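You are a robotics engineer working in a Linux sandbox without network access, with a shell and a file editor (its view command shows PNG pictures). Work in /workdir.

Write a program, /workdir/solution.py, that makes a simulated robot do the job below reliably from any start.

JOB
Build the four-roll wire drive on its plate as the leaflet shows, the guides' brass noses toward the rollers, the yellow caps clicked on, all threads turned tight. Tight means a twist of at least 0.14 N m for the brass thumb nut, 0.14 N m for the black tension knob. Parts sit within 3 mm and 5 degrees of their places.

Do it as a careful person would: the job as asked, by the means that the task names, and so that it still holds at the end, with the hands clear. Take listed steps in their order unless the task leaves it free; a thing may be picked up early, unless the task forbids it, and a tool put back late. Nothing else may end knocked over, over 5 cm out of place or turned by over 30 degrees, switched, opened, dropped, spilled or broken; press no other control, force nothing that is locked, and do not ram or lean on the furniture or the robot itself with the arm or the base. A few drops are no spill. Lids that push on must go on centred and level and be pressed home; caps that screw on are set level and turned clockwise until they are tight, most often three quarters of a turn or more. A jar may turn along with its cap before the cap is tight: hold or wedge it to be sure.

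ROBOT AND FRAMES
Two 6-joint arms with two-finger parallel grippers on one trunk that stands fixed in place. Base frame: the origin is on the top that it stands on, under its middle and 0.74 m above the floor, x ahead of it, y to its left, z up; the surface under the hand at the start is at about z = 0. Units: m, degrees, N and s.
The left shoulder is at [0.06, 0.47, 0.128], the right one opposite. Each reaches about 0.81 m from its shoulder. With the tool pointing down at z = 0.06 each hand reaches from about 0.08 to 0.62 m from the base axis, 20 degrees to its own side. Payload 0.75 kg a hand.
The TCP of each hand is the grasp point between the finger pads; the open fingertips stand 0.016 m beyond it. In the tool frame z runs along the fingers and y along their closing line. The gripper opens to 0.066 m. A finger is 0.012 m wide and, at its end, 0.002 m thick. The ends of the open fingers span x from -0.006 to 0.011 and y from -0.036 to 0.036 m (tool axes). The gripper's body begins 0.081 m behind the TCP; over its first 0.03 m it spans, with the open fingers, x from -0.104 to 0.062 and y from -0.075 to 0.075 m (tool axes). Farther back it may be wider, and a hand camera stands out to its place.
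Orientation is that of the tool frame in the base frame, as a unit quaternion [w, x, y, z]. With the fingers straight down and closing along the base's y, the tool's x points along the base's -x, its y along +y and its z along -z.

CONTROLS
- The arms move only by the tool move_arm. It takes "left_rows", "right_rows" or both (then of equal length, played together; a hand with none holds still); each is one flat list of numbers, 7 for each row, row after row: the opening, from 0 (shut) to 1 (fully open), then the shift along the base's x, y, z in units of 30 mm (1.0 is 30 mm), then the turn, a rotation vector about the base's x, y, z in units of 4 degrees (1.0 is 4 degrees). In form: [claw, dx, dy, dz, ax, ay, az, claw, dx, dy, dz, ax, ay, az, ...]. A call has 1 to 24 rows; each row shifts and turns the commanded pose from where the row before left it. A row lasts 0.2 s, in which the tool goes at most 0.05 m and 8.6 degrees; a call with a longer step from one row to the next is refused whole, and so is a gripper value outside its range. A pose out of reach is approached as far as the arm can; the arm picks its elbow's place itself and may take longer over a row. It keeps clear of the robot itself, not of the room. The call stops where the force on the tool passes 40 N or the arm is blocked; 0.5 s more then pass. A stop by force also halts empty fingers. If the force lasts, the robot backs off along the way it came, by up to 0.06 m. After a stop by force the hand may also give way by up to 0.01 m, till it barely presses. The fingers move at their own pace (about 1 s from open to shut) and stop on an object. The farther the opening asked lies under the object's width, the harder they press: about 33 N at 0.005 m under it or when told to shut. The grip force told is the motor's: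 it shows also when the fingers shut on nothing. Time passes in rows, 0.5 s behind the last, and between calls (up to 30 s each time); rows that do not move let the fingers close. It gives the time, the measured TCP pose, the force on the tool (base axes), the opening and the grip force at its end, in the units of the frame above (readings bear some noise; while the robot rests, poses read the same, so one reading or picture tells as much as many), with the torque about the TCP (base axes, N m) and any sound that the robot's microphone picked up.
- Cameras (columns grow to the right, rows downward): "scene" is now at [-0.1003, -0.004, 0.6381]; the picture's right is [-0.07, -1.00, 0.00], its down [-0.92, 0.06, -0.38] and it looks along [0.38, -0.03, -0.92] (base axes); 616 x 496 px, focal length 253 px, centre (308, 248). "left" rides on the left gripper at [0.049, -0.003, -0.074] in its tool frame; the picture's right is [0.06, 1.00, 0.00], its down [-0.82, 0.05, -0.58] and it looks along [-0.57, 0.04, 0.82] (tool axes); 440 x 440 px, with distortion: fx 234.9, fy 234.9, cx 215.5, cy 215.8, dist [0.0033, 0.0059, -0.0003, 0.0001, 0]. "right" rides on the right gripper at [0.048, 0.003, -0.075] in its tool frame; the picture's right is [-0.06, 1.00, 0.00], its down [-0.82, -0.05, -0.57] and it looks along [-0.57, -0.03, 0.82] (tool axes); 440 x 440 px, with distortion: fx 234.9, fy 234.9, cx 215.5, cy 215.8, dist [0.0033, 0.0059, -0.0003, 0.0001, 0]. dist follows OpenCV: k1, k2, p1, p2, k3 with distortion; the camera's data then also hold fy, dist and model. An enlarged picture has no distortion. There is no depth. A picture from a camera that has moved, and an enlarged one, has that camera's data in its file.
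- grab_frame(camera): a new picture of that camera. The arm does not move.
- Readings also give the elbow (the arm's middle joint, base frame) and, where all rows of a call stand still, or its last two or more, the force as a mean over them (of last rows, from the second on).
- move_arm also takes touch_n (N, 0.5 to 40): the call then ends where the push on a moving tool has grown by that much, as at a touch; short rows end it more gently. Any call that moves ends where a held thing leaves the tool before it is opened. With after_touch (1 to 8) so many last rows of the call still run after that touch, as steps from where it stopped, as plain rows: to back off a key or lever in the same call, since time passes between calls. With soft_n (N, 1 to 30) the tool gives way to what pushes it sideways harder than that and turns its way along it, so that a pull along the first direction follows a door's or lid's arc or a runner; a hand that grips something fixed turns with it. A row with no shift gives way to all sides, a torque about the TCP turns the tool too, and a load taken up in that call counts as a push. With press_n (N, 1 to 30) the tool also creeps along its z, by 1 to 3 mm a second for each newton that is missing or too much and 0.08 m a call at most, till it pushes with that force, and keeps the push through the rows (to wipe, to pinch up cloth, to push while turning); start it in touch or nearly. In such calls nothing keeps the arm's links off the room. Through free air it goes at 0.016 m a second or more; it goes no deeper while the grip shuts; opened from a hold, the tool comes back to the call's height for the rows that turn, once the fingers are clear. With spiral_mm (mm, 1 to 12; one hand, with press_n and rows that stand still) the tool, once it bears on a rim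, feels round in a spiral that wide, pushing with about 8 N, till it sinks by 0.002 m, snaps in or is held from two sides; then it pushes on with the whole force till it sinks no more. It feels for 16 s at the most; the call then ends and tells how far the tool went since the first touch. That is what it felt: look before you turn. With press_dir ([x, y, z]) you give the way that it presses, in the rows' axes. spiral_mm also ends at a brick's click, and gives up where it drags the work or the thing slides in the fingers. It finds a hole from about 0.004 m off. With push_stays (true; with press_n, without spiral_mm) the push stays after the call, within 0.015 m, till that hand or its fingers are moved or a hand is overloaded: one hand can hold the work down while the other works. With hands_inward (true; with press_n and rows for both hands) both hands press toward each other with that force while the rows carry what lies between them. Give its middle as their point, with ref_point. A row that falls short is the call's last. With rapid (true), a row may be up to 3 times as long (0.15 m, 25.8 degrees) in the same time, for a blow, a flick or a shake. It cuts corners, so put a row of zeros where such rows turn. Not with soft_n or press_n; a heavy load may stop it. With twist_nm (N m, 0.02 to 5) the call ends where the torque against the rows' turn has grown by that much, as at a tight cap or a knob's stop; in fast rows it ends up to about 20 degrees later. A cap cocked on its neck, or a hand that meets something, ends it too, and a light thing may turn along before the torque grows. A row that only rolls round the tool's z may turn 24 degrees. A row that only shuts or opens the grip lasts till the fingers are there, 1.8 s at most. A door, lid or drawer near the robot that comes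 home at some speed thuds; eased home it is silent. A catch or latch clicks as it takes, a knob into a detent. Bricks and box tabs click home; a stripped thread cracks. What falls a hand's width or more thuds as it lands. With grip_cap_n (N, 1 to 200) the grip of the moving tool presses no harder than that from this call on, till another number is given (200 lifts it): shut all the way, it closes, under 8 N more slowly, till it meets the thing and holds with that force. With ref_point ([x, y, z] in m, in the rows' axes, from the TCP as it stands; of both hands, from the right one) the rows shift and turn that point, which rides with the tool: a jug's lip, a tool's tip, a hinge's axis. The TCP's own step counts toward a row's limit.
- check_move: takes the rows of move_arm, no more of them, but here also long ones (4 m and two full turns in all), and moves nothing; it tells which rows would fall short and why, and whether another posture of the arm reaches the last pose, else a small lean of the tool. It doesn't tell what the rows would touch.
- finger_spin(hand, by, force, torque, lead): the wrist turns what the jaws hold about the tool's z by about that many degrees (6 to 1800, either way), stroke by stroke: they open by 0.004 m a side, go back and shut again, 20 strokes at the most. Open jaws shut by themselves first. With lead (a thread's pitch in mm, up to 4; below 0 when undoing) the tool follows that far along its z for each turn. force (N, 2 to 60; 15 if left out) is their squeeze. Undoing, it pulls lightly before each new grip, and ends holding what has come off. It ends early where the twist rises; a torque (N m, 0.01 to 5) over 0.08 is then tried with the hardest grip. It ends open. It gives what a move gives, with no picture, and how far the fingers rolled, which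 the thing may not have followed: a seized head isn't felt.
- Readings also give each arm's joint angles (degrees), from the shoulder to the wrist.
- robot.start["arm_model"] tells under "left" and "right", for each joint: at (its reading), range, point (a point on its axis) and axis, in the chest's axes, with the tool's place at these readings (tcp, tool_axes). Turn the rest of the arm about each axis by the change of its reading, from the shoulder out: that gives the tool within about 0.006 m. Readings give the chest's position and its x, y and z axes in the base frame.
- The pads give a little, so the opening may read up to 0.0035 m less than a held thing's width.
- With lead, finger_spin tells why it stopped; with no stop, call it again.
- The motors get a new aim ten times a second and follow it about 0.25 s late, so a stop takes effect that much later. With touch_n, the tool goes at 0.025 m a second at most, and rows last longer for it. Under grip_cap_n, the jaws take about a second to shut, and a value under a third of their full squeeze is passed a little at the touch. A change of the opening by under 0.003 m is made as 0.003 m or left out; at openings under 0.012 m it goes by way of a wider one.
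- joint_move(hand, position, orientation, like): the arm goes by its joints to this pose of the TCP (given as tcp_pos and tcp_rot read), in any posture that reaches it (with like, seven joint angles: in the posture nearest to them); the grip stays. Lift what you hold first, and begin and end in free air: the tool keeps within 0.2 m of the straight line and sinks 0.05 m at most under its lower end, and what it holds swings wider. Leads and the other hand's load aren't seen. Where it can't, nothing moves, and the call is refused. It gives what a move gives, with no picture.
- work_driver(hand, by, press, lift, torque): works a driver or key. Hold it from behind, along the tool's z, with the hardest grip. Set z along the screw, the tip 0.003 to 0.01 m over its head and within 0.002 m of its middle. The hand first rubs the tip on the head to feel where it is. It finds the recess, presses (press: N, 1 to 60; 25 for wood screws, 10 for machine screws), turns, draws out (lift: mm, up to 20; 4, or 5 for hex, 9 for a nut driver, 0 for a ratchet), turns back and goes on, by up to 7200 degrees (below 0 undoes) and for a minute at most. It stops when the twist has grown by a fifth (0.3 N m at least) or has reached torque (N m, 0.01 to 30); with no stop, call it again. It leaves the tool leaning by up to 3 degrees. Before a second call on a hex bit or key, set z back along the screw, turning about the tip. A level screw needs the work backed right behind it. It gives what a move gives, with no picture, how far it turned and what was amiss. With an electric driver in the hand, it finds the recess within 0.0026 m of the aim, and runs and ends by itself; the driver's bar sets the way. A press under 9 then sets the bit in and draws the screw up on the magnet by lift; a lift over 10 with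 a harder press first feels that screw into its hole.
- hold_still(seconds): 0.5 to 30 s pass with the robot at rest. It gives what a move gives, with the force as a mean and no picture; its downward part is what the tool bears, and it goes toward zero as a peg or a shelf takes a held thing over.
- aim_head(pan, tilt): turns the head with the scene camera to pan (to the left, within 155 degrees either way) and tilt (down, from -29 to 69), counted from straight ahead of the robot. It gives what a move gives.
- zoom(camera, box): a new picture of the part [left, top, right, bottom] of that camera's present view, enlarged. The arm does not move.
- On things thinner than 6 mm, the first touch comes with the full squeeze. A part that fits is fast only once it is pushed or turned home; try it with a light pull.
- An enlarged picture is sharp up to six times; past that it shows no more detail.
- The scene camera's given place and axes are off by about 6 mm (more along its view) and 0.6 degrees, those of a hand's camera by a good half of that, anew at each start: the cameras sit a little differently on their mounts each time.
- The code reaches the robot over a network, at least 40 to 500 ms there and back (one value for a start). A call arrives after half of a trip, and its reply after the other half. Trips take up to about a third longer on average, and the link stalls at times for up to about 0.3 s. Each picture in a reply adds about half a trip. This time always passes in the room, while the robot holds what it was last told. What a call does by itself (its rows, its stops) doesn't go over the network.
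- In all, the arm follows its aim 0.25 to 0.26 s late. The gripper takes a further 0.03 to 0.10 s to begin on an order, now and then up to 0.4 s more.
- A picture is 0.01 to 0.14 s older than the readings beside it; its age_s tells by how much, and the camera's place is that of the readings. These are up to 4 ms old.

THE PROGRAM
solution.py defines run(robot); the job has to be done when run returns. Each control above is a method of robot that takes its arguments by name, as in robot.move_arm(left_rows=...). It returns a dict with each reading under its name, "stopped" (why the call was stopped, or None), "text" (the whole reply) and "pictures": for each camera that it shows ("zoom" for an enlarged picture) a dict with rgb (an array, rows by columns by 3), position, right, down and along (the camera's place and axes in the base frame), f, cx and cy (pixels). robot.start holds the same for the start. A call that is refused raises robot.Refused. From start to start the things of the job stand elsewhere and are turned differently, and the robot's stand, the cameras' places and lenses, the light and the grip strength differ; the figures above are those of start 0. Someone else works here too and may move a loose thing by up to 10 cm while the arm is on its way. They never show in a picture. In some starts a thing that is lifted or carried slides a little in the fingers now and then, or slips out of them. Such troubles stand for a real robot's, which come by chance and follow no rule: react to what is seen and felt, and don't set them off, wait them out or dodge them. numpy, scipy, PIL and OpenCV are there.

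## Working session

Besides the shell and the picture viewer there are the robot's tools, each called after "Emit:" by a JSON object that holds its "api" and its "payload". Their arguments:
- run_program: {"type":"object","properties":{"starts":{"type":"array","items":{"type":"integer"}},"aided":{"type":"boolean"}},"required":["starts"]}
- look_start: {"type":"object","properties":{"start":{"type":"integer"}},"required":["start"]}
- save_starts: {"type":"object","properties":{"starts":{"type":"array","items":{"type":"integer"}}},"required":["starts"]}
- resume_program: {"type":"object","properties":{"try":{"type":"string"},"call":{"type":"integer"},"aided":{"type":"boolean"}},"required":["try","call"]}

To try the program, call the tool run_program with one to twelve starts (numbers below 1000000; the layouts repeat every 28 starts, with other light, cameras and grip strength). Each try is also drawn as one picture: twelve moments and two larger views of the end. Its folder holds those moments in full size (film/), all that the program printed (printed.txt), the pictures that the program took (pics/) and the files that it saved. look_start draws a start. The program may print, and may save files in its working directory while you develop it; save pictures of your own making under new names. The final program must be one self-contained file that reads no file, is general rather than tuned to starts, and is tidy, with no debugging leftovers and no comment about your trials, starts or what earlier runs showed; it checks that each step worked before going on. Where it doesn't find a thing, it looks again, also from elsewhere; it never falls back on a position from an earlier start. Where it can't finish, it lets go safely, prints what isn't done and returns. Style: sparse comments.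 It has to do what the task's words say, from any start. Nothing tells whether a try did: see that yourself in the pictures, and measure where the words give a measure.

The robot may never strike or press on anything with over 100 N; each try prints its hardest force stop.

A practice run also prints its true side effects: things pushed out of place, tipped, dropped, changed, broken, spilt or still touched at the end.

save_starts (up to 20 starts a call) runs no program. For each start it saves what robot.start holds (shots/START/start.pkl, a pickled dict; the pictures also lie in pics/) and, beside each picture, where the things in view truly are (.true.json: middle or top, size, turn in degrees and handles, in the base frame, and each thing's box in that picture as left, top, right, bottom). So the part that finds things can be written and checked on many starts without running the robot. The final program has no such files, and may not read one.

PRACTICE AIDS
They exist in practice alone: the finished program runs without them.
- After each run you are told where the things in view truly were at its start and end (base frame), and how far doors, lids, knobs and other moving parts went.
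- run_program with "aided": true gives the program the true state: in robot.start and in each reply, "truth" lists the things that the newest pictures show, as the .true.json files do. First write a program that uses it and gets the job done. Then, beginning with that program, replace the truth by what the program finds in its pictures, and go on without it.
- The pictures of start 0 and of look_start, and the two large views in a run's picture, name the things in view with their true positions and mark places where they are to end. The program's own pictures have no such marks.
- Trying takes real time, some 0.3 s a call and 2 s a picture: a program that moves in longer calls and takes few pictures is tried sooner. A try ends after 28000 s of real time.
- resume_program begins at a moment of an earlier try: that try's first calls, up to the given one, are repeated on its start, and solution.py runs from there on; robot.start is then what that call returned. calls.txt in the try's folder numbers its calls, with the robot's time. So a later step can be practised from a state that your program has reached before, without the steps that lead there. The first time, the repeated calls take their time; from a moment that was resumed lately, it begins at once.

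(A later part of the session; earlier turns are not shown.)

```bash
cd /workdir; cat src/a_geo.py src/b_shapes.py src/c_fit.py
```

```text
"""Builds the four-roll wire drive. Lengths are in mm; poses are 4x4 matrices."""
from collections import Counter

import cv2
import numpy as np
from scipy.optimize import least_squares
from scipy.spatial.transform import Rotation

# ---------------------------------------------------------------- geometry

DEG = np.pi / 180
UP = np.array([0.0, 0.0, 1.0])


def rot(vector):
    return cv2.Rodrigues(np.array(vector, float))[0]


def rotvec(matrix):
    return Rotation.from_matrix(matrix).as_rotvec()


def pose(place=(0, 0, 0), turn=np.eye(3)):
    T = np.eye(4)
    T[:3, :3], T[:3, 3] = turn, place
    return T


def upright(place, yaw=0.0):
    return pose(place, rot(UP * yaw * DEG))


def inv(T):
    return pose(-T[:3, :3].T @ T[:3, 3], T[:3, :3].T)


def apply(T, points):
    return np.asarray(points, float) @ T[:3, :3].T + T[:3, 3]


def nudge(step):
    return pose(step[:3], rot(step[3:]))


def step_of(T):
    return np.r_[T[:3, 3], rotvec(T[:3, :3])]


def raised(T, height):
    return pose(UP * height) @ T


def yaw_of(T):
    return np.arctan2(T[1, 0], T[0, 0]) / DEG


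def tilt_of(T):
    return np.arccos(min(1.0, abs(T[2, 2]))) / DEG


def wrap(angle, period=360.0):
    return (angle + period / 2) % period - period / 2


def tool_at(place, heading, lean=0.0):
    """Tool pose with the fingers down and the hand camera looking toward the heading."""
    return pose(place, rot(UP * heading * DEG) @ rot([0, (180 - lean) * DEG, 0]))


# ---------------------------------------------------------------- shapes

# Typical colour and how much its brightness varies. "face" and "side" give edges of any colour, "mixed" gives none.
MATERIALS = {
    "table": ((118, 120, 112), 0.2), "plate": ((122, 122, 122), 0.15), "steel": ((135, 135, 135), 0.35),
    "black": ((30, 31, 33), 0.4), "brass": ((135, 100, 35), 0.5), "cream": ((165, 152, 122), 0.12),
    "white": ((175, 173, 168), 0.1), "red": ((170, 35, 30), 0.3), "green": ((30, 115, 50), 0.3),
    "blue": ((35, 80, 140), 0.3), "orange": ((200, 70, 10), 0.3), "yellow": ((190, 150, 20), 0.3),
    "shade": ((120, 117, 110), 0.2), "face": (None, 0), "side": (None, 0), "mixed": (None, 0),
}


def lathe(material, *profile, at=(0, 0), sides=48):
    """A convex solid of revolution from (radius, height) pairs."""
    a = np.arange(sides) * 2 * np.pi / sides
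    rings = [np.c_[at[0] + r * np.cos(a), at[1] + r * np.sin(a), np.full(sides, z)] for r, z in profile]
    return np.concatenate(rings), material


def block(material, xs, ys, zs, bevel=0.0):
    low, high = np.sort([xs, ys, zs]).T
    signs = np.array([(x, y, z) for x in (-1, 1) for y in (-1, 1) for z in (-1, 1)])
    ways = np.r_[np.eye(3), (1 - np.eye(3)) / np.sqrt(2)]
    return np.concatenate([(low + high) / 2 + signs * ((high - low) / 2 - bevel + bevel * w) for w in ways]), material


def teeth(material, count, *sections):
    """Ribs round the z axis from (radius, half width, low, high) sections."""
    rib = np.array([(r, side * half, z) for r, half, *zs in sections for side in (-1, 1) for z in zs])
    return [(apply(upright((0, 0, 0), 360 * k / count), rib), material) for k in range(count)]


def fingers(opening):
    """Both fingers in the tool frame."""
    tip = [(x, y, 16) for x in (-1.62, 8.27) for y in (0, 1.73)]
    waist = [(x, y, -35) for x in (-20.16, 18.52) for y in (5.17, 24.26)]
    root = [(x, y, z) for x, z in ((-34, -74), (-16, -82), (37, -60), (38, -68)) for y in (7, 30)]
    return [((np.array(corners) + [0, opening / 2, 0]) * [1, side, 1], material)
            for corners, material in ((tip + waist, "black"), (waist + root, "mixed")) for side in (-1, 1)]


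def level(solid, height, way=1):
    """A solid of revolution laid along x at some height."""
    corners, material = solid
    return corners[:, [2, 0, 1]] * [way, 1, 1] + [0, 0, height], material


# Each part has a plain shape, to find it on the table, and a fine one, to measure it from close by.
def gear(material, root, count):
    bore, flank = ([], "black") if material == "black" else ([lathe("black", (5.5, 21.5))], "side")
    plain = [lathe(material, (root + 0.9, 0), (root + 0.9, 9.6)), lathe(material, (10.9, 10), (10.9, 21.8)), *bore]
    fine = []
    for look, heights in ((flank, (0, 9.4)), ("face", (9.4,))):
        fine += [lathe(look, *((root, z) for z in heights))]
        fine += teeth(look, count, (root - 0.5, 1.02, *heights), (root + 1.65, 0.45, *heights))
    return plain, fine + [lathe("side", (10.9, 9.4), (10.9, 21.5)), lathe("face", (10.77, 22)), lathe("side", (5.53, 22))]


def roller(material):
    ring = [lathe(material, (17.4, 12)), lathe("steel", (12.6, 12))]
    return ([lathe("steel", (18.5, 0), (18.5, 11.3), (17.8, 12)), *ring],
            [lathe("mixed", (19.5, 0), (19.5, 12)), lathe("steel", (18.5, 12)), *ring])


def guide(material, *ways):
    def body(look, low=0):
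        return block(look, (-11.12, 11.12), (-6.69, 6.69), (low, 32), 0.85)

    noses = [level(lathe("brass", (3.42, 11.5), (1.66, 19.91), sides=12), 20, way) for way in ways]
    if material == "white":
        return ([*noses, body("shade"), block("white", (-10.9, 10.9), (-6.5, 6.5), (31.7, 31.8))],
                [body("side"), *noses, body("side", 28)])
    hole = level(lathe("black", (2.88, -11.5), sides=24), 20)
    return [*noses, body(material)], [body(material), *noses, hole, body(material, 28)]


def cap():
    body = lathe("yellow", (12.93, 0.17), (12.93, 11.05), (11.03, 13))
    return [body], [body, lathe("face", (11.03, 13))]


def nut():
    flange, head = lathe("brass", (13.48, 0.22), (13.48, 2.5)), ((11.8, 17.15), (11.8, 28), (10.4, 29))
    return ([flange, lathe("brass", (7, 2), (7, 18)), lathe("brass", *head)],
            [flange, lathe("face", (13.2, 3.05)), lathe("side", *head)])


def knob():
    stem = lathe("black", (9.75, 0.4), (9.75, 17))
    return ([stem, lathe("black", (13.7, 16), (13.7, 31), (12.5, 32))],
            [stem, lathe("black", (13.06, 16), (13.06, 30.74)), *teeth("black", 10, (12.56, 3.2, 16, 30.74), (14.3, 0.6, 16, 30.74)),
             lathe("face", (11.9, 32)), *teeth("face", 10, (11.4, 2.9, 32), (13.1, 0.55, 32))])


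class Kind:
    """A kind of part, standing on its foot: its looks, its height and where the fingertips take it."""

    def __init__(self, name, material, shapes, height, grip_width, grip_height, period=0.0):
        self.name, self.material, self.height, self.period = name, material, height, period
        self.grip_width, self.grip_height = grip_width, grip_height
        self.plain, self.fine = shapes
        self.is_guide = period >= 180


DRIVE_GEAR = Kind("cream drive gear", "cream", gear("cream", 21.4, 30), 22, 22, 12, period=360 / 30)
HUB_GEAR = Kind("black hub gear", "black", gear("black", 18.02, 26), 22, 22, 12, period=360 / 26)
FEED_ROLLER = Kind("red feed roller", "red", roller("red"), 12, 37, 2)
PRESSURE_ROLLER = Kind("green pressure roller", "green", roller("green"), 12, 37, 2)
INLET_GUIDE = Kind("blue inlet guide", "blue", guide("blue", 1), 32, 14, 14, period=360)
MIDDLE_GUIDE = Kind("white middle guide", "white", guide("white", 1, -1), 32, 14, 14, period=180)
OUTLET_GUIDE = Kind("orange outlet guide", "orange", guide("orange", 1), 32, 14, 14, period=360)
CAP = Kind("yellow axle cap", "yellow", cap(), 13, 26, 2.5)
NUT = Kind("brass thumb nut", "brass", nut(), 29, 24, 16)
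KNOB = Kind("black tension knob", "black", knob(), 32, 28.5, 16, period=36)
KINDS = (DRIVE_GEAR, HUB_GEAR, FEED_ROLLER, PRESSURE_ROLLER, INLET_GUIDE, MIDDLE_GUIDE, OUTLET_GUIDE, CAP, NUT, KNOB)
THREADED = (NUT, KNOB)


class Seat:
    """Where a part ends, in the plate frame. Its foot meets the peg at entry and clears it at top."""

    def __init__(self, kind, where, at, height, entry, top, yaw=0.0):
        self.kind, self.name = kind, f"{kind.name} ({where})"
        self.at, self.height, self.entry, self.top = np.array(at, float), height, entry, top
        self.pose = upright((*at, height), yaw)
        self.aim = self.at + (0.3 if kind is PRESSURE_ROLLER else 0, 0)


# The plate frame: origin on its top under the middle guide, x toward the motor, y toward WIRE IN.
PLATE_HEIGHT = 42.0
FRONT_AXLES = {"front left": (-18.75, 38), "front right": (-18.75, -38)}
REAR_AXLES = {"rear left": (18.75, 38), "rear right": (18.75, -38)}
STUDS = {"left": (53, 86), "right": (53, -86)}
STEPS = [
    [Seat(DRIVE_GEAR, "front", (-37, 0), 2, 24.3, 24.3)],
    [Seat(HUB_GEAR, where, at, 2, 24, 33) for where, at in (FRONT_AXLES | REAR_AXLES).items()],
    [Seat(kind, where, at, 12, 24, 33)
     for kind, axles in ((FEED_ROLLER, FRONT_AXLES), (PRESSURE_ROLLER, REAR_AXLES)) for where, at in axles.items()],
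    [Seat(MIDDLE_GUIDE, "middle", (0, 0), 0, 10, 10, 90), Seat(INLET_GUIDE, "left", (0, 80), 0, 10, 10, -90),
     Seat(OUTLET_GUIDE, "right", (0, -80), 0, 10, 10, 90)],
    [Seat(CAP, where, at, 24, 32, 32) for where, at in REAR_AXLES.items()],
    [Seat(NUT, where, at, 24, 33, 33) for where, at in FRONT_AXLES.items()],
    [Seat(KNOB, where, at, 26, 37.5, 37.5) for where, at in STUDS.items()],
]
SEATS = [seat for step in STEPS for seat in step]

LEAFLET_LEAN = 26.0
LEAFLET = [block("mixed", (-3, 3), (-214, 214), (-3, 320))]


def plate_solids(eye, mounted=()):
    """The plate and the parts on it, back to front as seen from the eye (in the plate frame)."""
    solids = [block("mixed", (-62, 66), (-104, 104), (-40, -8)), block("mixed", (-13, 13), (-126, 126), (-40, -34)),
              block("mixed", (-73, 79), (-115, 115), (-8, 0)), block("plate", (-70, 75), (-111, 111), (0, 0)),
              level(lathe("mixed", (28, 74), (28, 160), sides=16), -16)]
    solids += [block("black", (43, 56.9), (8.05 * side, 80 * side), (0, 3.4), 0.9) for side in (-1, 1)]
    solids += [block("black", (40, 65.8), (73.05 * side, 99 * side), (0, 3.9), 0.9) for side in (-1, 1)]
    stacks = {(0, y): [block("black", (-2.45, 2.45), (y - 6.95, y + 6.95), (0, 10.1), 0.9)] for y in (-80, 0, 80)}
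    for at in [(-37, 0), *FRONT_AXLES.values(), *REAR_AXLES.values()]:
        solids.append(lathe("brass", (8.7, 0), (9.03, 0.3), (9.03, 1.7), (8.7, 2), at=at, sides=32))
        stacks[at] = [lathe("mixed", (5.3, 2), (5.3, 24), (3.3, 33 if at[1] else 24), at=at, sides=16)]
    for at in STUDS.values():
        stacks[at] = [lathe("mixed", (9.5, 4), (10.7, 26.5), at=at, sides=16),
                      lathe("mixed", (3.3, 26), (3.3, 38), at=at, sides=12)]
    for seat in mounted:
        swollen = seat.pose @ np.diag([1.06, 1.06, 1.02, 1])
        stacks[tuple(seat.at)] += [(apply(swollen, corners), "mixed") for corners, _ in seat.kind.plain]
    for at in sorted(stacks, key=lambda at: -np.hypot(*(at - eye[:2]))):
        solids += stacks[at]
    return solids


# ---------------------------------------------------------------- fitting shapes to pictures

class View:
    """An undistorted picture with its lens and the camera pose that the robot reports."""

    def __init__(self, picture):
        self.rgb = np.asarray(picture["rgb"])
        self.smooth = cv2.GaussianBlur(self.rgb.astype(np.float32), (0, 0), 0.7)
        self.size = np.array(self.rgb.shape[1::-1])
        self.f = picture["f"]
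        self.centre = np.array([picture["cx"], picture["cy"]]) - 0.5
        axes = np.array([picture[k] for k in ("right", "down", "along")], float).T
        self.reported = pose(np.array(picture["position"]) * 1000, Rotation.from_matrix(axes).as_matrix())

    def project(self, points):
        return points[..., :2] / np.maximum(points[..., 2:], 5.0) * self.f + self.centre

    def contains(self, pixels, margin=0):
        return np.all((pixels >= margin) & (pixels <= self.size - 1 - margin), axis=-1)

    def sample(self, pixels):
        grid = pixels.reshape(len(pixels), -1, 2).astype(np.float32)
        found = cv2.remap(self.smooth, grid, None, cv2.INTER_LINEAR, borderMode=cv2.BORDER_REPLICATE)
        return found.reshape(*pixels.shape[:-1], 3)


def contrast_table():
    """For each pair of materials, the colour direction that rises from the first to the second."""
    table = np.zeros((len(MATERIALS), len(MATERIALS), 3))
    for i, (inner, inner_spread) in enumerate(MATERIALS.values()):
        for j, (outer, outer_spread) in enumerate(MATERIALS.values()):
            if inner is None or outer is None:
                continue
            change = np.subtract(outer, inner)
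            spread = np.outer(inner, inner) * inner_spread ** 2 + np.outer(outer, outer) * outer_spread ** 2
            way = np.linalg.solve(spread + 150 * np.eye(3), change)
            if way @ change > 1.5:
                table[i, j] = way / np.linalg.norm(way)
    return table


CONTRAST = contrast_table()
MATERIAL_INDEX = {name: i for i, name in enumerate(MATERIALS)}


def paint(view, bodies):
    """Paints convex solids back to front; gives the picture of their numbers and their hulls."""
    numbers = np.zeros(view.rgb.shape[:2], np.int16)
    hulls = []
    for solids, T in bodies:
        for corners, _ in solids:
            points = apply(T, corners)
            pixels = view.project(points)
            order = cv2.convexHull(pixels.astype(np.float32), returnPoints=False)[:, 0]
            hulls.append((corners[order], pixels[order], points[order, 2]))
            if points[:, 2].max() > 5:
                cv2.fillConvexPoly(numbers, np.round(pixels[order] * 8).astype(np.int32), len(hulls), shift=3)
    return numbers, hulls


class Outline:
    """Points along the visible, contrasting silhouettes of a body at pose T in the camera frame."""

    def __init__(self, view, solids, T, behind=(), before=(), ground="table", spacing=3.0, gap=2.0):
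        bodies = [*behind, (solids, T), *before]
        numbers, hulls = paint(view, bodies)
        material = np.array([MATERIAL_INDEX[ground]] + [MATERIAL_INDEX[m] for body, _ in bodies for _, m in body])
        first = sum(len(body) for body, _ in behind)
        points, normals, owner = [np.zeros((0, 3))], [np.zeros((0, 2))], [np.zeros(0, int)]
        for k in range(first, first + len(solids)):
            corners, pixels, depth = hulls[k]
            sides = np.roll(pixels, -1, 0) - pixels
            length = np.hypot(*sides.T) + 1e-9
            usable = length * (np.minimum(depth, np.roll(depth, -1)) > 5)
            ends = np.cumsum(usable)
            along = np.arange(spacing / 2, ends[-1], spacing)
            i = np.searchsorted(ends, along)
            j = (i + 1) % len(pixels)
            share = 1 - (ends[i] - along) / length[i]
            share = share * depth[i] / (share * depth[i] + (1 - share) * depth[j])
            points.append(corners[i] + (corners[j] - corners[i]) * share[:, None])
            normals.append(sides[i][:, ::-1] * [1, -1] / length[i, None])
            owner.append(np.full(len(i), k + 1))
        points, normals, owner = map(np.concatenate, (points, normals, owner))
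        pixels = view.project(apply(T, points))
        seen = view.contains(pixels, 2 * gap + 1)
        points, normals, owner, pixels = points[seen], normals[seen], owner[seen], pixels[seen]
        inner, outer, beyond = (numbers[tuple(np.round(pixels + normals * d).astype(int).T[::-1])]
                                for d in (-gap, 0.6 * gap, 1.6 * gap))
        way = CONTRAST[material[owner], material[outer]]
        keep = (material[inner] == material[owner]) & (outer < owner) & (material[beyond] == material[outer])
        any_colour = np.isin([material[owner], material[outer]], [MATERIAL_INDEX["face"], MATERIAL_INDEX["side"]]).any(0)
        usable = (material[owner] != material[outer]) & (np.maximum(material[owner], material[outer]) < MATERIAL_INDEX["mixed"])
        keep &= way.any(1) | any_colour & usable
        self.view = view
        self.points, self.normals, self.pixels, self.way = points[keep], normals[keep], pixels[keep], way[keep]
        self.solid = owner[keep] - first - 1

    def __len__(self):
        return len(self.points)

    def rise(self, change):
        """Changes of colour (points by candidates by 3) as measured along the contrast expected at each point."""
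        return np.where(self.way.any(1)[:, None], np.einsum("nkc,nc->nk", change, self.way), np.linalg.norm(change, axis=2))

    def scores(self, pixels, reach):
        """How well each candidate set of pixels (points by candidates by 2) lies on edges."""
        across = self.normals[:, None] * reach
        return np.tanh(self.rise(self.view.sample(pixels + across) - self.view.sample(pixels - across)) / 40).mean(0)

    def edges(self, reach):
        """Offset along each normal to the most likely edge, and its steepness."""
        steps = np.arange(-reach - 1.5, reach + 1.6, 0.5)
        profile = self.view.sample(self.pixels[:, None] + steps[:, None] * self.normals[:, None])
        slope = self.rise(profile[:, 4:] - profile[:, :-4]) / 2
        low, mid, high = slope[:, :-2], slope[:, 1:-1], slope[:, 2:]
        steps = steps[3:-3]
        merit = mid * (mid >= low) * (mid >= high) * np.exp(-0.5 * (steps / reach) ** 2)
        best = np.arange(len(mid)), merit.argmax(1)
        bend = np.minimum(low[best] - 2 * mid[best] + high[best], -1e-6)
        offset = steps[best[1]] + np.clip(0.25 * (low[best] - high[best]) / bend, -0.25, 0.25)
        return offset, mid[best] * (merit[best] > 0)

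    def jacobian(self, T):
        """Pixels of motion along each normal for a small step of the body in its own frame."""
        p = apply(T, self.points)
        pull = np.c_[self.normals, -(self.normals * p[:, :2]).sum(1) / p[:, 2]] * self.view.f / p[:, 2:] @ T[:3, :3]
        return np.c_[pull, np.cross(self.points, pull)]


class Fit:
    """Refines a body's pose in the camera frame. Spread is the prior's in the body frame (mm, degrees)."""

    def __init__(self, view, solids, T, spread, reaches=(6, 4, 2.5, 2), prior=None, around=None, **scene):
        prior = T if prior is None else prior
        belief = np.diag(1 / (np.array(spread, float) * [1, 1, 1, DEG, DEG, DEG]) ** 2)
        self.T, self.support, self.count, self.information = T, 0.0, 0, belief
        for reach in reaches:
            line = Outline(view, solids, T, **scene, **(around(T) if around else {}))
            if len(line) < 12:
                self.support, self.count = 0.0, 0
                return
            offset, steepness = line.edges(reach)
            found = line.pixels + line.normals * offset[:, None]
            trust = np.clip((steepness - 1.0) / 8, 0, 1)
            for scale in (reach, reach / 2, reach / 3, reach / 4):
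                miss = ((found - view.project(apply(T, line.points))) * line.normals).sum(1)
                weight = trust / (1 + (miss / scale) ** 2) ** 2
                J = line.jacobian(T)
                self.information = J.T @ (J * weight[:, None]) + belief
                T = T @ nudge(np.linalg.solve(self.information, J.T @ (weight * miss) - belief @ step_of(inv(prior) @ T)))
            self.good = (np.abs(miss) < 1.0) & (steepness > 2.0)
            self.T, self.support, self.count = T, self.good.mean(), int(self.good.sum())
            self.line, self.found, self.weight = line, found, weight


def sweep(view, solids, poses, reach, stride=2.0, **scene):
    """Slides the outline of each candidate pose over the picture; gives the best pose and its score."""
    offsets = np.arange(-reach, reach + 0.1, stride)
    shifts = np.stack(np.meshgrid(offsets, offsets), -1).reshape(-1, 2)
    best, best_score = poses[0], -1.0
    for T in poses:
        line = Outline(view, solids, T, spacing=5.0, **scene)
        if len(line) < 8:
            continue
        scores = line.scores(line.pixels[:, None] + shifts, stride)
        if scores.max() > best_score:
            middle = apply(T, line.points).mean(0)
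            moved = middle + np.r_[shifts[scores.argmax()] * middle[2] / view.f, 0]
            best, best_score = pose(moved - middle) @ T, scores.max()
    return best, best_score
```

```bash
cd /workdir; cat src/d_arm.py src/e_calib.py
```

```text
# ---------------------------------------------------------------- arms

FULL_OPENING = 66.0
FINGERTIP = 16.0
LEARNING = np.array([0.3, 0.35, 0.3, 0.15, 0.15, 0.2])
STIFFNESS = np.array([205, 205, 205, 60, 60, 60]) * 1000.0

# Points on the gripper in the tool frame: the box that the robot keeps off the arm's stand; its rail, camera and bracket.
HAND_BOX = np.array([(x, y, z) for x in (-38, 0, 38) for y in range(-76, 77, 38) for z in (-45, -180)], float)
HAND = np.array([(x, y, -81) for x in (-30, 30) for y in range(-75, 76, 25)]
                + [(70, y, z) for y in (-18, 18) for z in (-62, -110)]
                + [(x, y, z) for x in (-104, -65) for y in (-50, 0, 50) for z in (-81, -140)], float)


class Trouble(Exception):
    """A step went wrong in a way that a fresh attempt may mend."""


class Arm:
    """One soft arm. Its poses are true ones: the motors' readings corrected by the calibration."""

    def __init__(self, robot, side):
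        start = robot.start
        model = start["arm_model"][side]
        chest = np.array(start["chest position"])
        shoulder, elbow, wrist = (np.array(model["point"])[[1, 3, 5]] + chest) * 1000
        tcp = (model["tcp"] + chest) * 1000
        self.robot, self.side, self.hand = robot, side, 1 if side == "right" else -1
        self.shoulder = shoulder
        self.links = [np.linalg.norm(b - a) for a, b in ((shoulder, elbow), (elbow, wrist), (wrist, tcp))]
        outward = rot(UP * self.hand * model["at"][0] * DEG)[:, 0]
        self.bend = np.arctan2((elbow - shoulder) @ outward, (elbow - shoulder)[2]) - model["at"][1] * DEG
        tool = pose(tcp, Rotation.from_matrix(np.array(model["tool_axes"]).T).as_matrix())
        self.reported_mount = inv(tool) @ View(start["pictures"][side]).reported
        self.mount = self.reported_mount
        self.errors = np.zeros(9)
        self.aim = tool
        self.park = tool_at((300, shoulder[1], 200), 0)
        self.learnt_lags = np.zeros((2, 6))
        self.tcp_as_read = np.zeros(3)
        self.opening = FULL_OPENING
        self.read(start)

    def forward(self, q):
        upper, fore, tool = self.links
        waist = rot(UP * self.hand * q[0])
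        forearm = waist @ rot([0, q[1] + q[2], 0])
        turn = forearm @ rot(UP * self.hand * q[3]) @ rot([0, q[4], 0]) @ rot(UP * self.hand * q[5])
        elbow = self.shoulder + waist @ [np.sin(q[1] + self.bend), 0, np.cos(q[1] + self.bend)] * upper
        return pose(elbow + forearm[:, 2] * fore + turn[:, 2] * tool, turn)

    def inverse(self, T):
        upper, fore, tool = self.links
        wrist = T[:3, 3] - T[:3, 2] * tool - self.shoulder
        swing = np.arctan2(wrist[1], wrist[0])
        fold = np.arccos(np.clip((wrist @ wrist - upper ** 2 - fore ** 2) / (2 * upper * fore), -1, 1))
        rise = np.arctan2(np.hypot(*wrist[:2]), wrist[2]) - np.arctan2(fore * np.sin(fold), upper + fore * np.cos(fold))
        R = (rot(UP * swing) @ rot([0, rise + fold, 0])).T @ T[:3, :3]
        return np.array([self.hand * swing, rise - self.bend, fold + self.bend, self.hand * np.arctan2(R[1, 2], R[0, 2]),
                         np.arccos(np.clip(R[2, 2], -1, 1)), self.hand * np.arctan2(R[2, 1], -R[2, 0])])

    def misreading(self, q, errors=None):
        """How far the joints truly stand from their readings: fixed offsets and sag under gravity."""
        errors = self.errors if errors is None else errors
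        upper, fore, tool = np.sin([q[1] + self.bend, q[1] + q[2], q[1] + q[2] + q[4]])
        sag = [0, errors[6] * (upper + fore - 1.5), errors[7] * (fore - 1), 0, errors[8] * tool, 0]
        return (errors[:6] + sag) * DEG

    def true_pose(self, q, errors=None):
        return self.forward(q + self.misreading(q, errors))

    def joints_for(self, T):
        q = self.inverse(T)
        return q - self.misreading(q - self.misreading(q))

    @property
    def tool(self):
        return self.true_pose(self.q)

    def ease(self, T):
        """Roughly the degrees by which a pose keeps off the stretched arm, the joints' limits and the robot's body."""
        q = self.joints_for(T) / DEG
        fold = min(q[2], self.inverse(T)[2] / DEG) - self.bend / DEG
        as_read = self.forward(q * DEG)
        off_stand = np.hypot(*(apply(as_read, HAND_BOX) - self.shoulder)[:, :2].T).min() - 110
        off_pole = np.hypot(*apply(as_read, HAND)[:, :2].T).min() - 55
        return min(fold - 12, 168 - q[2], 67 - q[1], q[1] + 70, 121 - q[4], q[4] - 15, 168 - abs(q[5]),
                   100 - abs(q[3]), 130 - abs(q[0]), off_stand / 2, off_pole / 2)

    def bearing(self, place):
        """Direction and distance of a place from the shoulder, seen from above."""
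        x, y = np.asarray(place)[:2] - self.shoulder[:2]
        return np.arctan2(y, x) / DEG, np.hypot(x, y)

    def out_at(self, direction, distance, height):
        return np.r_[self.shoulder[:2] + distance * np.array([np.cos(direction * DEG), np.sin(direction * DEG)]), height]

    def jacobian(self, q, point=(0, 0, 0)):
        here = apply(self.forward(q), point)
        return np.array([apply(self.forward(q + step), point) - here for step in 1e-5 * np.eye(6)]).T / 1e-5

    def lags(self, q):
        """Where friction and weight leave each joint beside its command: after turning down, and up."""
        load = self.bearing(self.forward(q)[:, 3])[1] / 500
        droop = np.array([0, 1.2 * load, 0.45, 0, 0, 0])
        slack = np.array([0.28, 0.3 + 0.42 * load, 0.45, 0.12, 0.15, 0.28])
        return np.array([droop + slack, droop - slack]) * DEG + self.learnt_lags

    def resting(self, q):
        """The command under which the joints stay at q without strain."""
        return q - self.lags(q).mean(0)

    def read(self, reply):
        self.reply = reply
        q = np.array(reply[f"{self.side}_joint angles"])[[0, 1, 3, 4, 5, 6]] * DEG
        tcp = np.array(reply[f"{self.side}_tcp_pos"]) * 1000
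        self.q = q + np.linalg.pinv(self.jacobian(q)) @ (tcp - apply(self.forward(q), self.tcp_as_read))
        self.width = reply[f"{self.side}_width"] * 1000
        self.twist = reply[f"{self.side}_moment"][2]
        self.force = np.array(reply[f"{self.side}_ft_force"]) #D

    def play(self, steps, **options):
        """Plays steps (shift and turn) as rows; gives the reason if the arm did not get through them."""
        rows = np.c_[np.full(len(steps), self.opening / FULL_OPENING), np.array(steps) / np.repeat([30, 4 * DEG], 3)]
        for batch in np.array_split(rows, (len(rows) + 23) // 24):
            self.read(self.robot.move_arm(**{f"{self.side}_rows": batch.ravel().tolist()}, **options))
            if self.reply["stopped"] or "out of reach" in self.reply["text"]:
                self.aim = self.forward(self.resting(self.q))
                return self.reply["stopped"] or "out of reach"
        return None

    def send(self, commands):
        """Plays joint commands as rows, cutting up those that are too long for one."""
        steps = []
        for q in commands:
            T = self.forward(q)
            shift, turn = T[:3, 3] - self.aim[:3, 3], rotvec(T[:3, :3] @ self.aim[:3, :3].T)
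            pieces = int(max(np.linalg.norm(shift) / 49, np.linalg.norm(turn) / (8.5 * DEG))) + 1
            steps += [np.r_[shift, turn] / pieces] * pieces
            self.aim = T
        reason = self.play(steps)
        if reason:
            raise Trouble(f"the {self.side} arm did not get there: {reason}")

    def follow(self, path, free=True):
        """Leads the joints along a path in free air, each command ahead by its lag, and relaxes them at the end."""
        commands, way, before = [], np.zeros(6), self.q
        for q in path:
            moving = np.abs(q - before) > 0.03 * DEG
            way, before = np.where(moving, np.sign(q - before), way), np.where(moving, q, before)
            down, up = self.lags(q)
            commands.append(q - (down + up) / 2 + way * (down - up) / 2)
        self.send(commands + 2 * commands[-1:] + [self.resting(q)])
        if free:
            self.learnt_lags += LEARNING * np.clip(self.q - q, -0.3 * DEG, 0.3 * DEG) * [way < 0, way > 0]
            self.learnt_lags = np.clip(self.learnt_lags, -0.5 * DEG, 0.5 * DEG)
        log('   follow', self.side, len(path), 'q', (self.q / DEG).round(0), 'way', way, 'lag', (self.q - commands[-1]) / DEG, 'dq', (self.q - q) / DEG, 'err', self.forward(self.q)[:3, 3] - self.forward(q)[:3, 3]) #D

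    def glide(self, *poses, speed=42.0, free=True):
        """Moves by the joints through the poses at so many mm a row, slowing down at the end."""
        path, start = [], self.q
        for goal in poses:
            end = self.joints_for(goal)
            knots = [self.forward(start + (end - start) * share) for share in np.linspace(0, 1, 7)]
            steps = np.array([step_of(inv(a) @ b) for a, b in zip(knots, knots[1:])]).reshape(6, 2, 3)
            count = int((np.linalg.norm(steps, axis=2) * 6 / [speed, 7.5 * DEG]).max()) + 1
            path += [start + (end - start) * share for share in np.arange(1, count + 1) / count]
            stride, start = (end - start) / count, end
        self.follow(path[:-1] + [end - 0.25 * stride, end], free)

    def inch(self, shift, point, spin=0.0, run_up=False):
        """Shifts a point of the tool a little, by the shoulder and the wrist, whose joints stick the least."""
        step = np.zeros(6)
        step[[1, 3, 4]] = np.linalg.solve(self.jacobian(self.q, point)[:, [1, 3, 4]], shift)
        step[5] = -self.hand * spin * DEG
        step[np.abs(step) < np.array([0, 0.06, 0, 0.08, 0.08, 0.4]) * DEG] = 0
        too_short = (np.abs(step) < 0.27 * DEG) * [0, 0, 0, 1, 1, 0]
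        back = -np.sign(step) * too_short * 0.6 * DEG
        self.follow([self.q + step + back] * (2 if run_up and back.any() else 0) + [self.q + step])

    def sinking(self, point):
        """How a point of the tool moves for each mm that the shoulder alone lowers it."""
        way = self.jacobian(self.q, point)[:, 1]
        return way / -way[2]

    def sink(self, depth, point):
        """Lowers a point of the tool by the shoulder alone, so that no other joint can jerk it aside."""
        step = np.eye(6)[1] * depth / -self.jacobian(self.q, point)[2, 1]
        self.follow([self.q + step * share for share in np.linspace(0, 1, int(abs(depth) / 4) + 2)[1:]], free=False)

    def press(self, force, point, wiggle=0.0):
        """Pushes straight down with a point of the tool, circling by so many mm meanwhile, and relaxes again."""
        down, up = self.lags(self.q)
        rest = self.resting(self.q)
        strain = -force * self.jacobian(self.q, point)[2] / STIFFNESS
        strain[1:3] += (down - up)[1:3] / 2
        phases = np.arange(10 if wiggle else 0) * np.pi / 4
        circle = np.outer(np.cos(phases), np.eye(6)[3]) + np.outer(np.sin(phases), np.eye(6)[4])
        self.send([rest + 0.5 * strain, rest + strain, *(rest + strain + circle * wiggle / self.links[2]),
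                   rest + strain, rest + strain, rest + 0.3 * strain, rest])

    @property
    def roll(self):
        """The wrist's roll in degrees, growing clockwise."""
        return self.hand * self.inverse(self.aim)[5] / DEG

    def roll_to(self, roll, **options):
        """Rolls the wrist alone; gives the reason if it stopped short."""
        by = roll - self.roll
        count = int(abs(by) / 20) + 1
        self.aim = self.aim @ upright((0, 0, 0), by)
        return self.play([np.r_[0, 0, 0, self.aim[:3, 2] * by * DEG / count]] * count, **options)

    def aloft(self, T, height):
        """A pose raised to at least this height, leaning where the arm would fall short."""
        T = raised(T, max(0.0, height - T[2, 3]))
        sideways = rot(UP * self.bearing(T[:3, 3])[0] * DEG)[:, 1]
        leaning = [pose(T[:3, 3], rot(-sideways * lean * DEG) @ T[:3, :3]) for lean in (0, 3, -3, 6, -6, 10, -10, 15, 20)]
        return max(leaning, key=lambda T: min(self.ease(T), 4))

    def back_off(self, height):
        """Lifts the hand from wherever its command was left, and takes the command up again."""
        turn = rotvec(self.aloft(raised(self.tool, height), 0)[:3, :3] @ self.tool[:3, :3].T)
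        self.play([np.r_[UP * height, turn] / 6] * 6)
        self.jump(self.aloft(raised(self.tool, 10), 0))

    def jump(self, T):
        """Goes by the joints to a pose in free air, which also makes the command known exactly."""
        q = self.joints_for(T)
        aim = self.forward(q)
        x, y, z, w = Rotation.from_matrix(aim[:3, :3]).as_quat()
        self.read(self.robot.joint_move(hand=self.side, position=(aim[:3, 3] / 1000).tolist(), orientation=[w, x, y, z],
                                        like=np.insert(q / DEG, 2, 0).tolist()))
        self.aim = aim

    def grip(self, opening):
        self.opening = opening
        self.send([self.inverse(self.aim)])

    def look(self, middle=(220, 220), size=440):
        """A picture of a square of the hand camera's view, with the camera's true pose."""
        left, top = (int(np.clip(c - size / 2, 0, 440 - size)) for c in middle)
        reply = self.robot.zoom(camera=self.side, box=[left, top, left + size, top + size])
        view = View(reply["pictures"]["zoom"])
        view.q = self.q = self.inverse(view.reported @ inv(self.reported_mount))
        tcp = apply(inv(self.forward(self.q)), np.array(self.reply[f"{self.side}_tcp_pos"]) * 1000)
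        self.tcp_as_read += 0.3 * np.clip(tcp - self.tcp_as_read, -0.7, 0.7)
        view.pose = self.tool @ self.mount
        view.fingers = [(fingers(self.width), inv(self.mount))]
        return view


# ---------------------------------------------------------------- calibration

UNITS = np.array([1, 1, 1, DEG, DEG, DEG])


class Sighting:
    """A fitted pose in a hand camera's frame, weighted by the fit's and the readings' uncertainty."""

    def __init__(self, arm, view, fit):
        R, t = fit.T[:3, :3], fit.T[:3, 3]
        carry = np.block([[R, np.cross(t, R.T).T], [np.zeros((3, 3)), R]])
        spread = carry @ np.linalg.inv(fit.information) @ carry.T + np.diag((UNITS * ([0.25] * 3 + [0.08] * 3)) ** 2)
        self.arm, self.q, self.T = arm, view.q, fit.T
        self.weight = np.linalg.cholesky(np.linalg.inv(spread)).T

    def miss(self, expected):
        return self.weight @ step_of(expected @ inv(self.T))


class Calibration:
    """Solves for the joints' errors, the cameras' mounts and the plate's place from what the hands saw."""

    ARM_SPREAD = np.array([2, 2, 2, 3, 3, 3, 0.15, 0.15, 0.3, 5, 5, 5, 0.35, 0.35, 0.35])
    PLATE_SPREAD = np.array([8, 8, 0.3, 0.8])

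    def __init__(self, arms, plate):
        self.arms, self.plate, self.first_plate = arms, plate, plate
        self.of_fingers, self.of_plate = [], []
        self.x = np.zeros(34)

    def adopt(self, x):
        for arm, part in zip(self.arms, x[:30].reshape(2, 15)):
            arm.errors, arm.mount = part[:9], arm.reported_mount @ nudge(part[9:] * UNITS)
        self.plate = self.first_plate @ upright(x[30:33], x[33])

    def misses(self, x):
        self.adopt(x)
        return np.concatenate([x / np.r_[self.ARM_SPREAD, self.ARM_SPREAD, self.PLATE_SPREAD],
                               *(s.miss(inv(s.arm.mount)) for s in self.of_fingers),
                               *(s.miss(inv(s.arm.true_pose(s.q) @ s.arm.mount) @ self.plate) for s in self.of_plate)])

    def solve(self):
        self.x = least_squares(self.misses, self.x, loss="soft_l1", f_scale=3, max_nfev=15, ftol=1e-3).x
        self.adopt(self.x)

    def see_fingers(self, arm, view):
        solids, T = view.fingers[0]
        start, _ = sweep(view, solids, [pose((0, 0, depth)) @ T for depth in (-8, -4, 0, 4, 8)], 36, 3)
        fit = Fit(view, solids, start, [5, 5, 5, 0.4, 0.4, 0.4], (8, 5, 3, 2, 2))
        log('fingers', arm.side, fit.support, fit.count, step_of(fit.T @ arm.reported_mount) / UNITS) #D
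        if fit.support > 0.5 and fit.count > 40:
            self.of_fingers.append(Sighting(arm, view, fit))
            self.solve()
            return True
        return False
```

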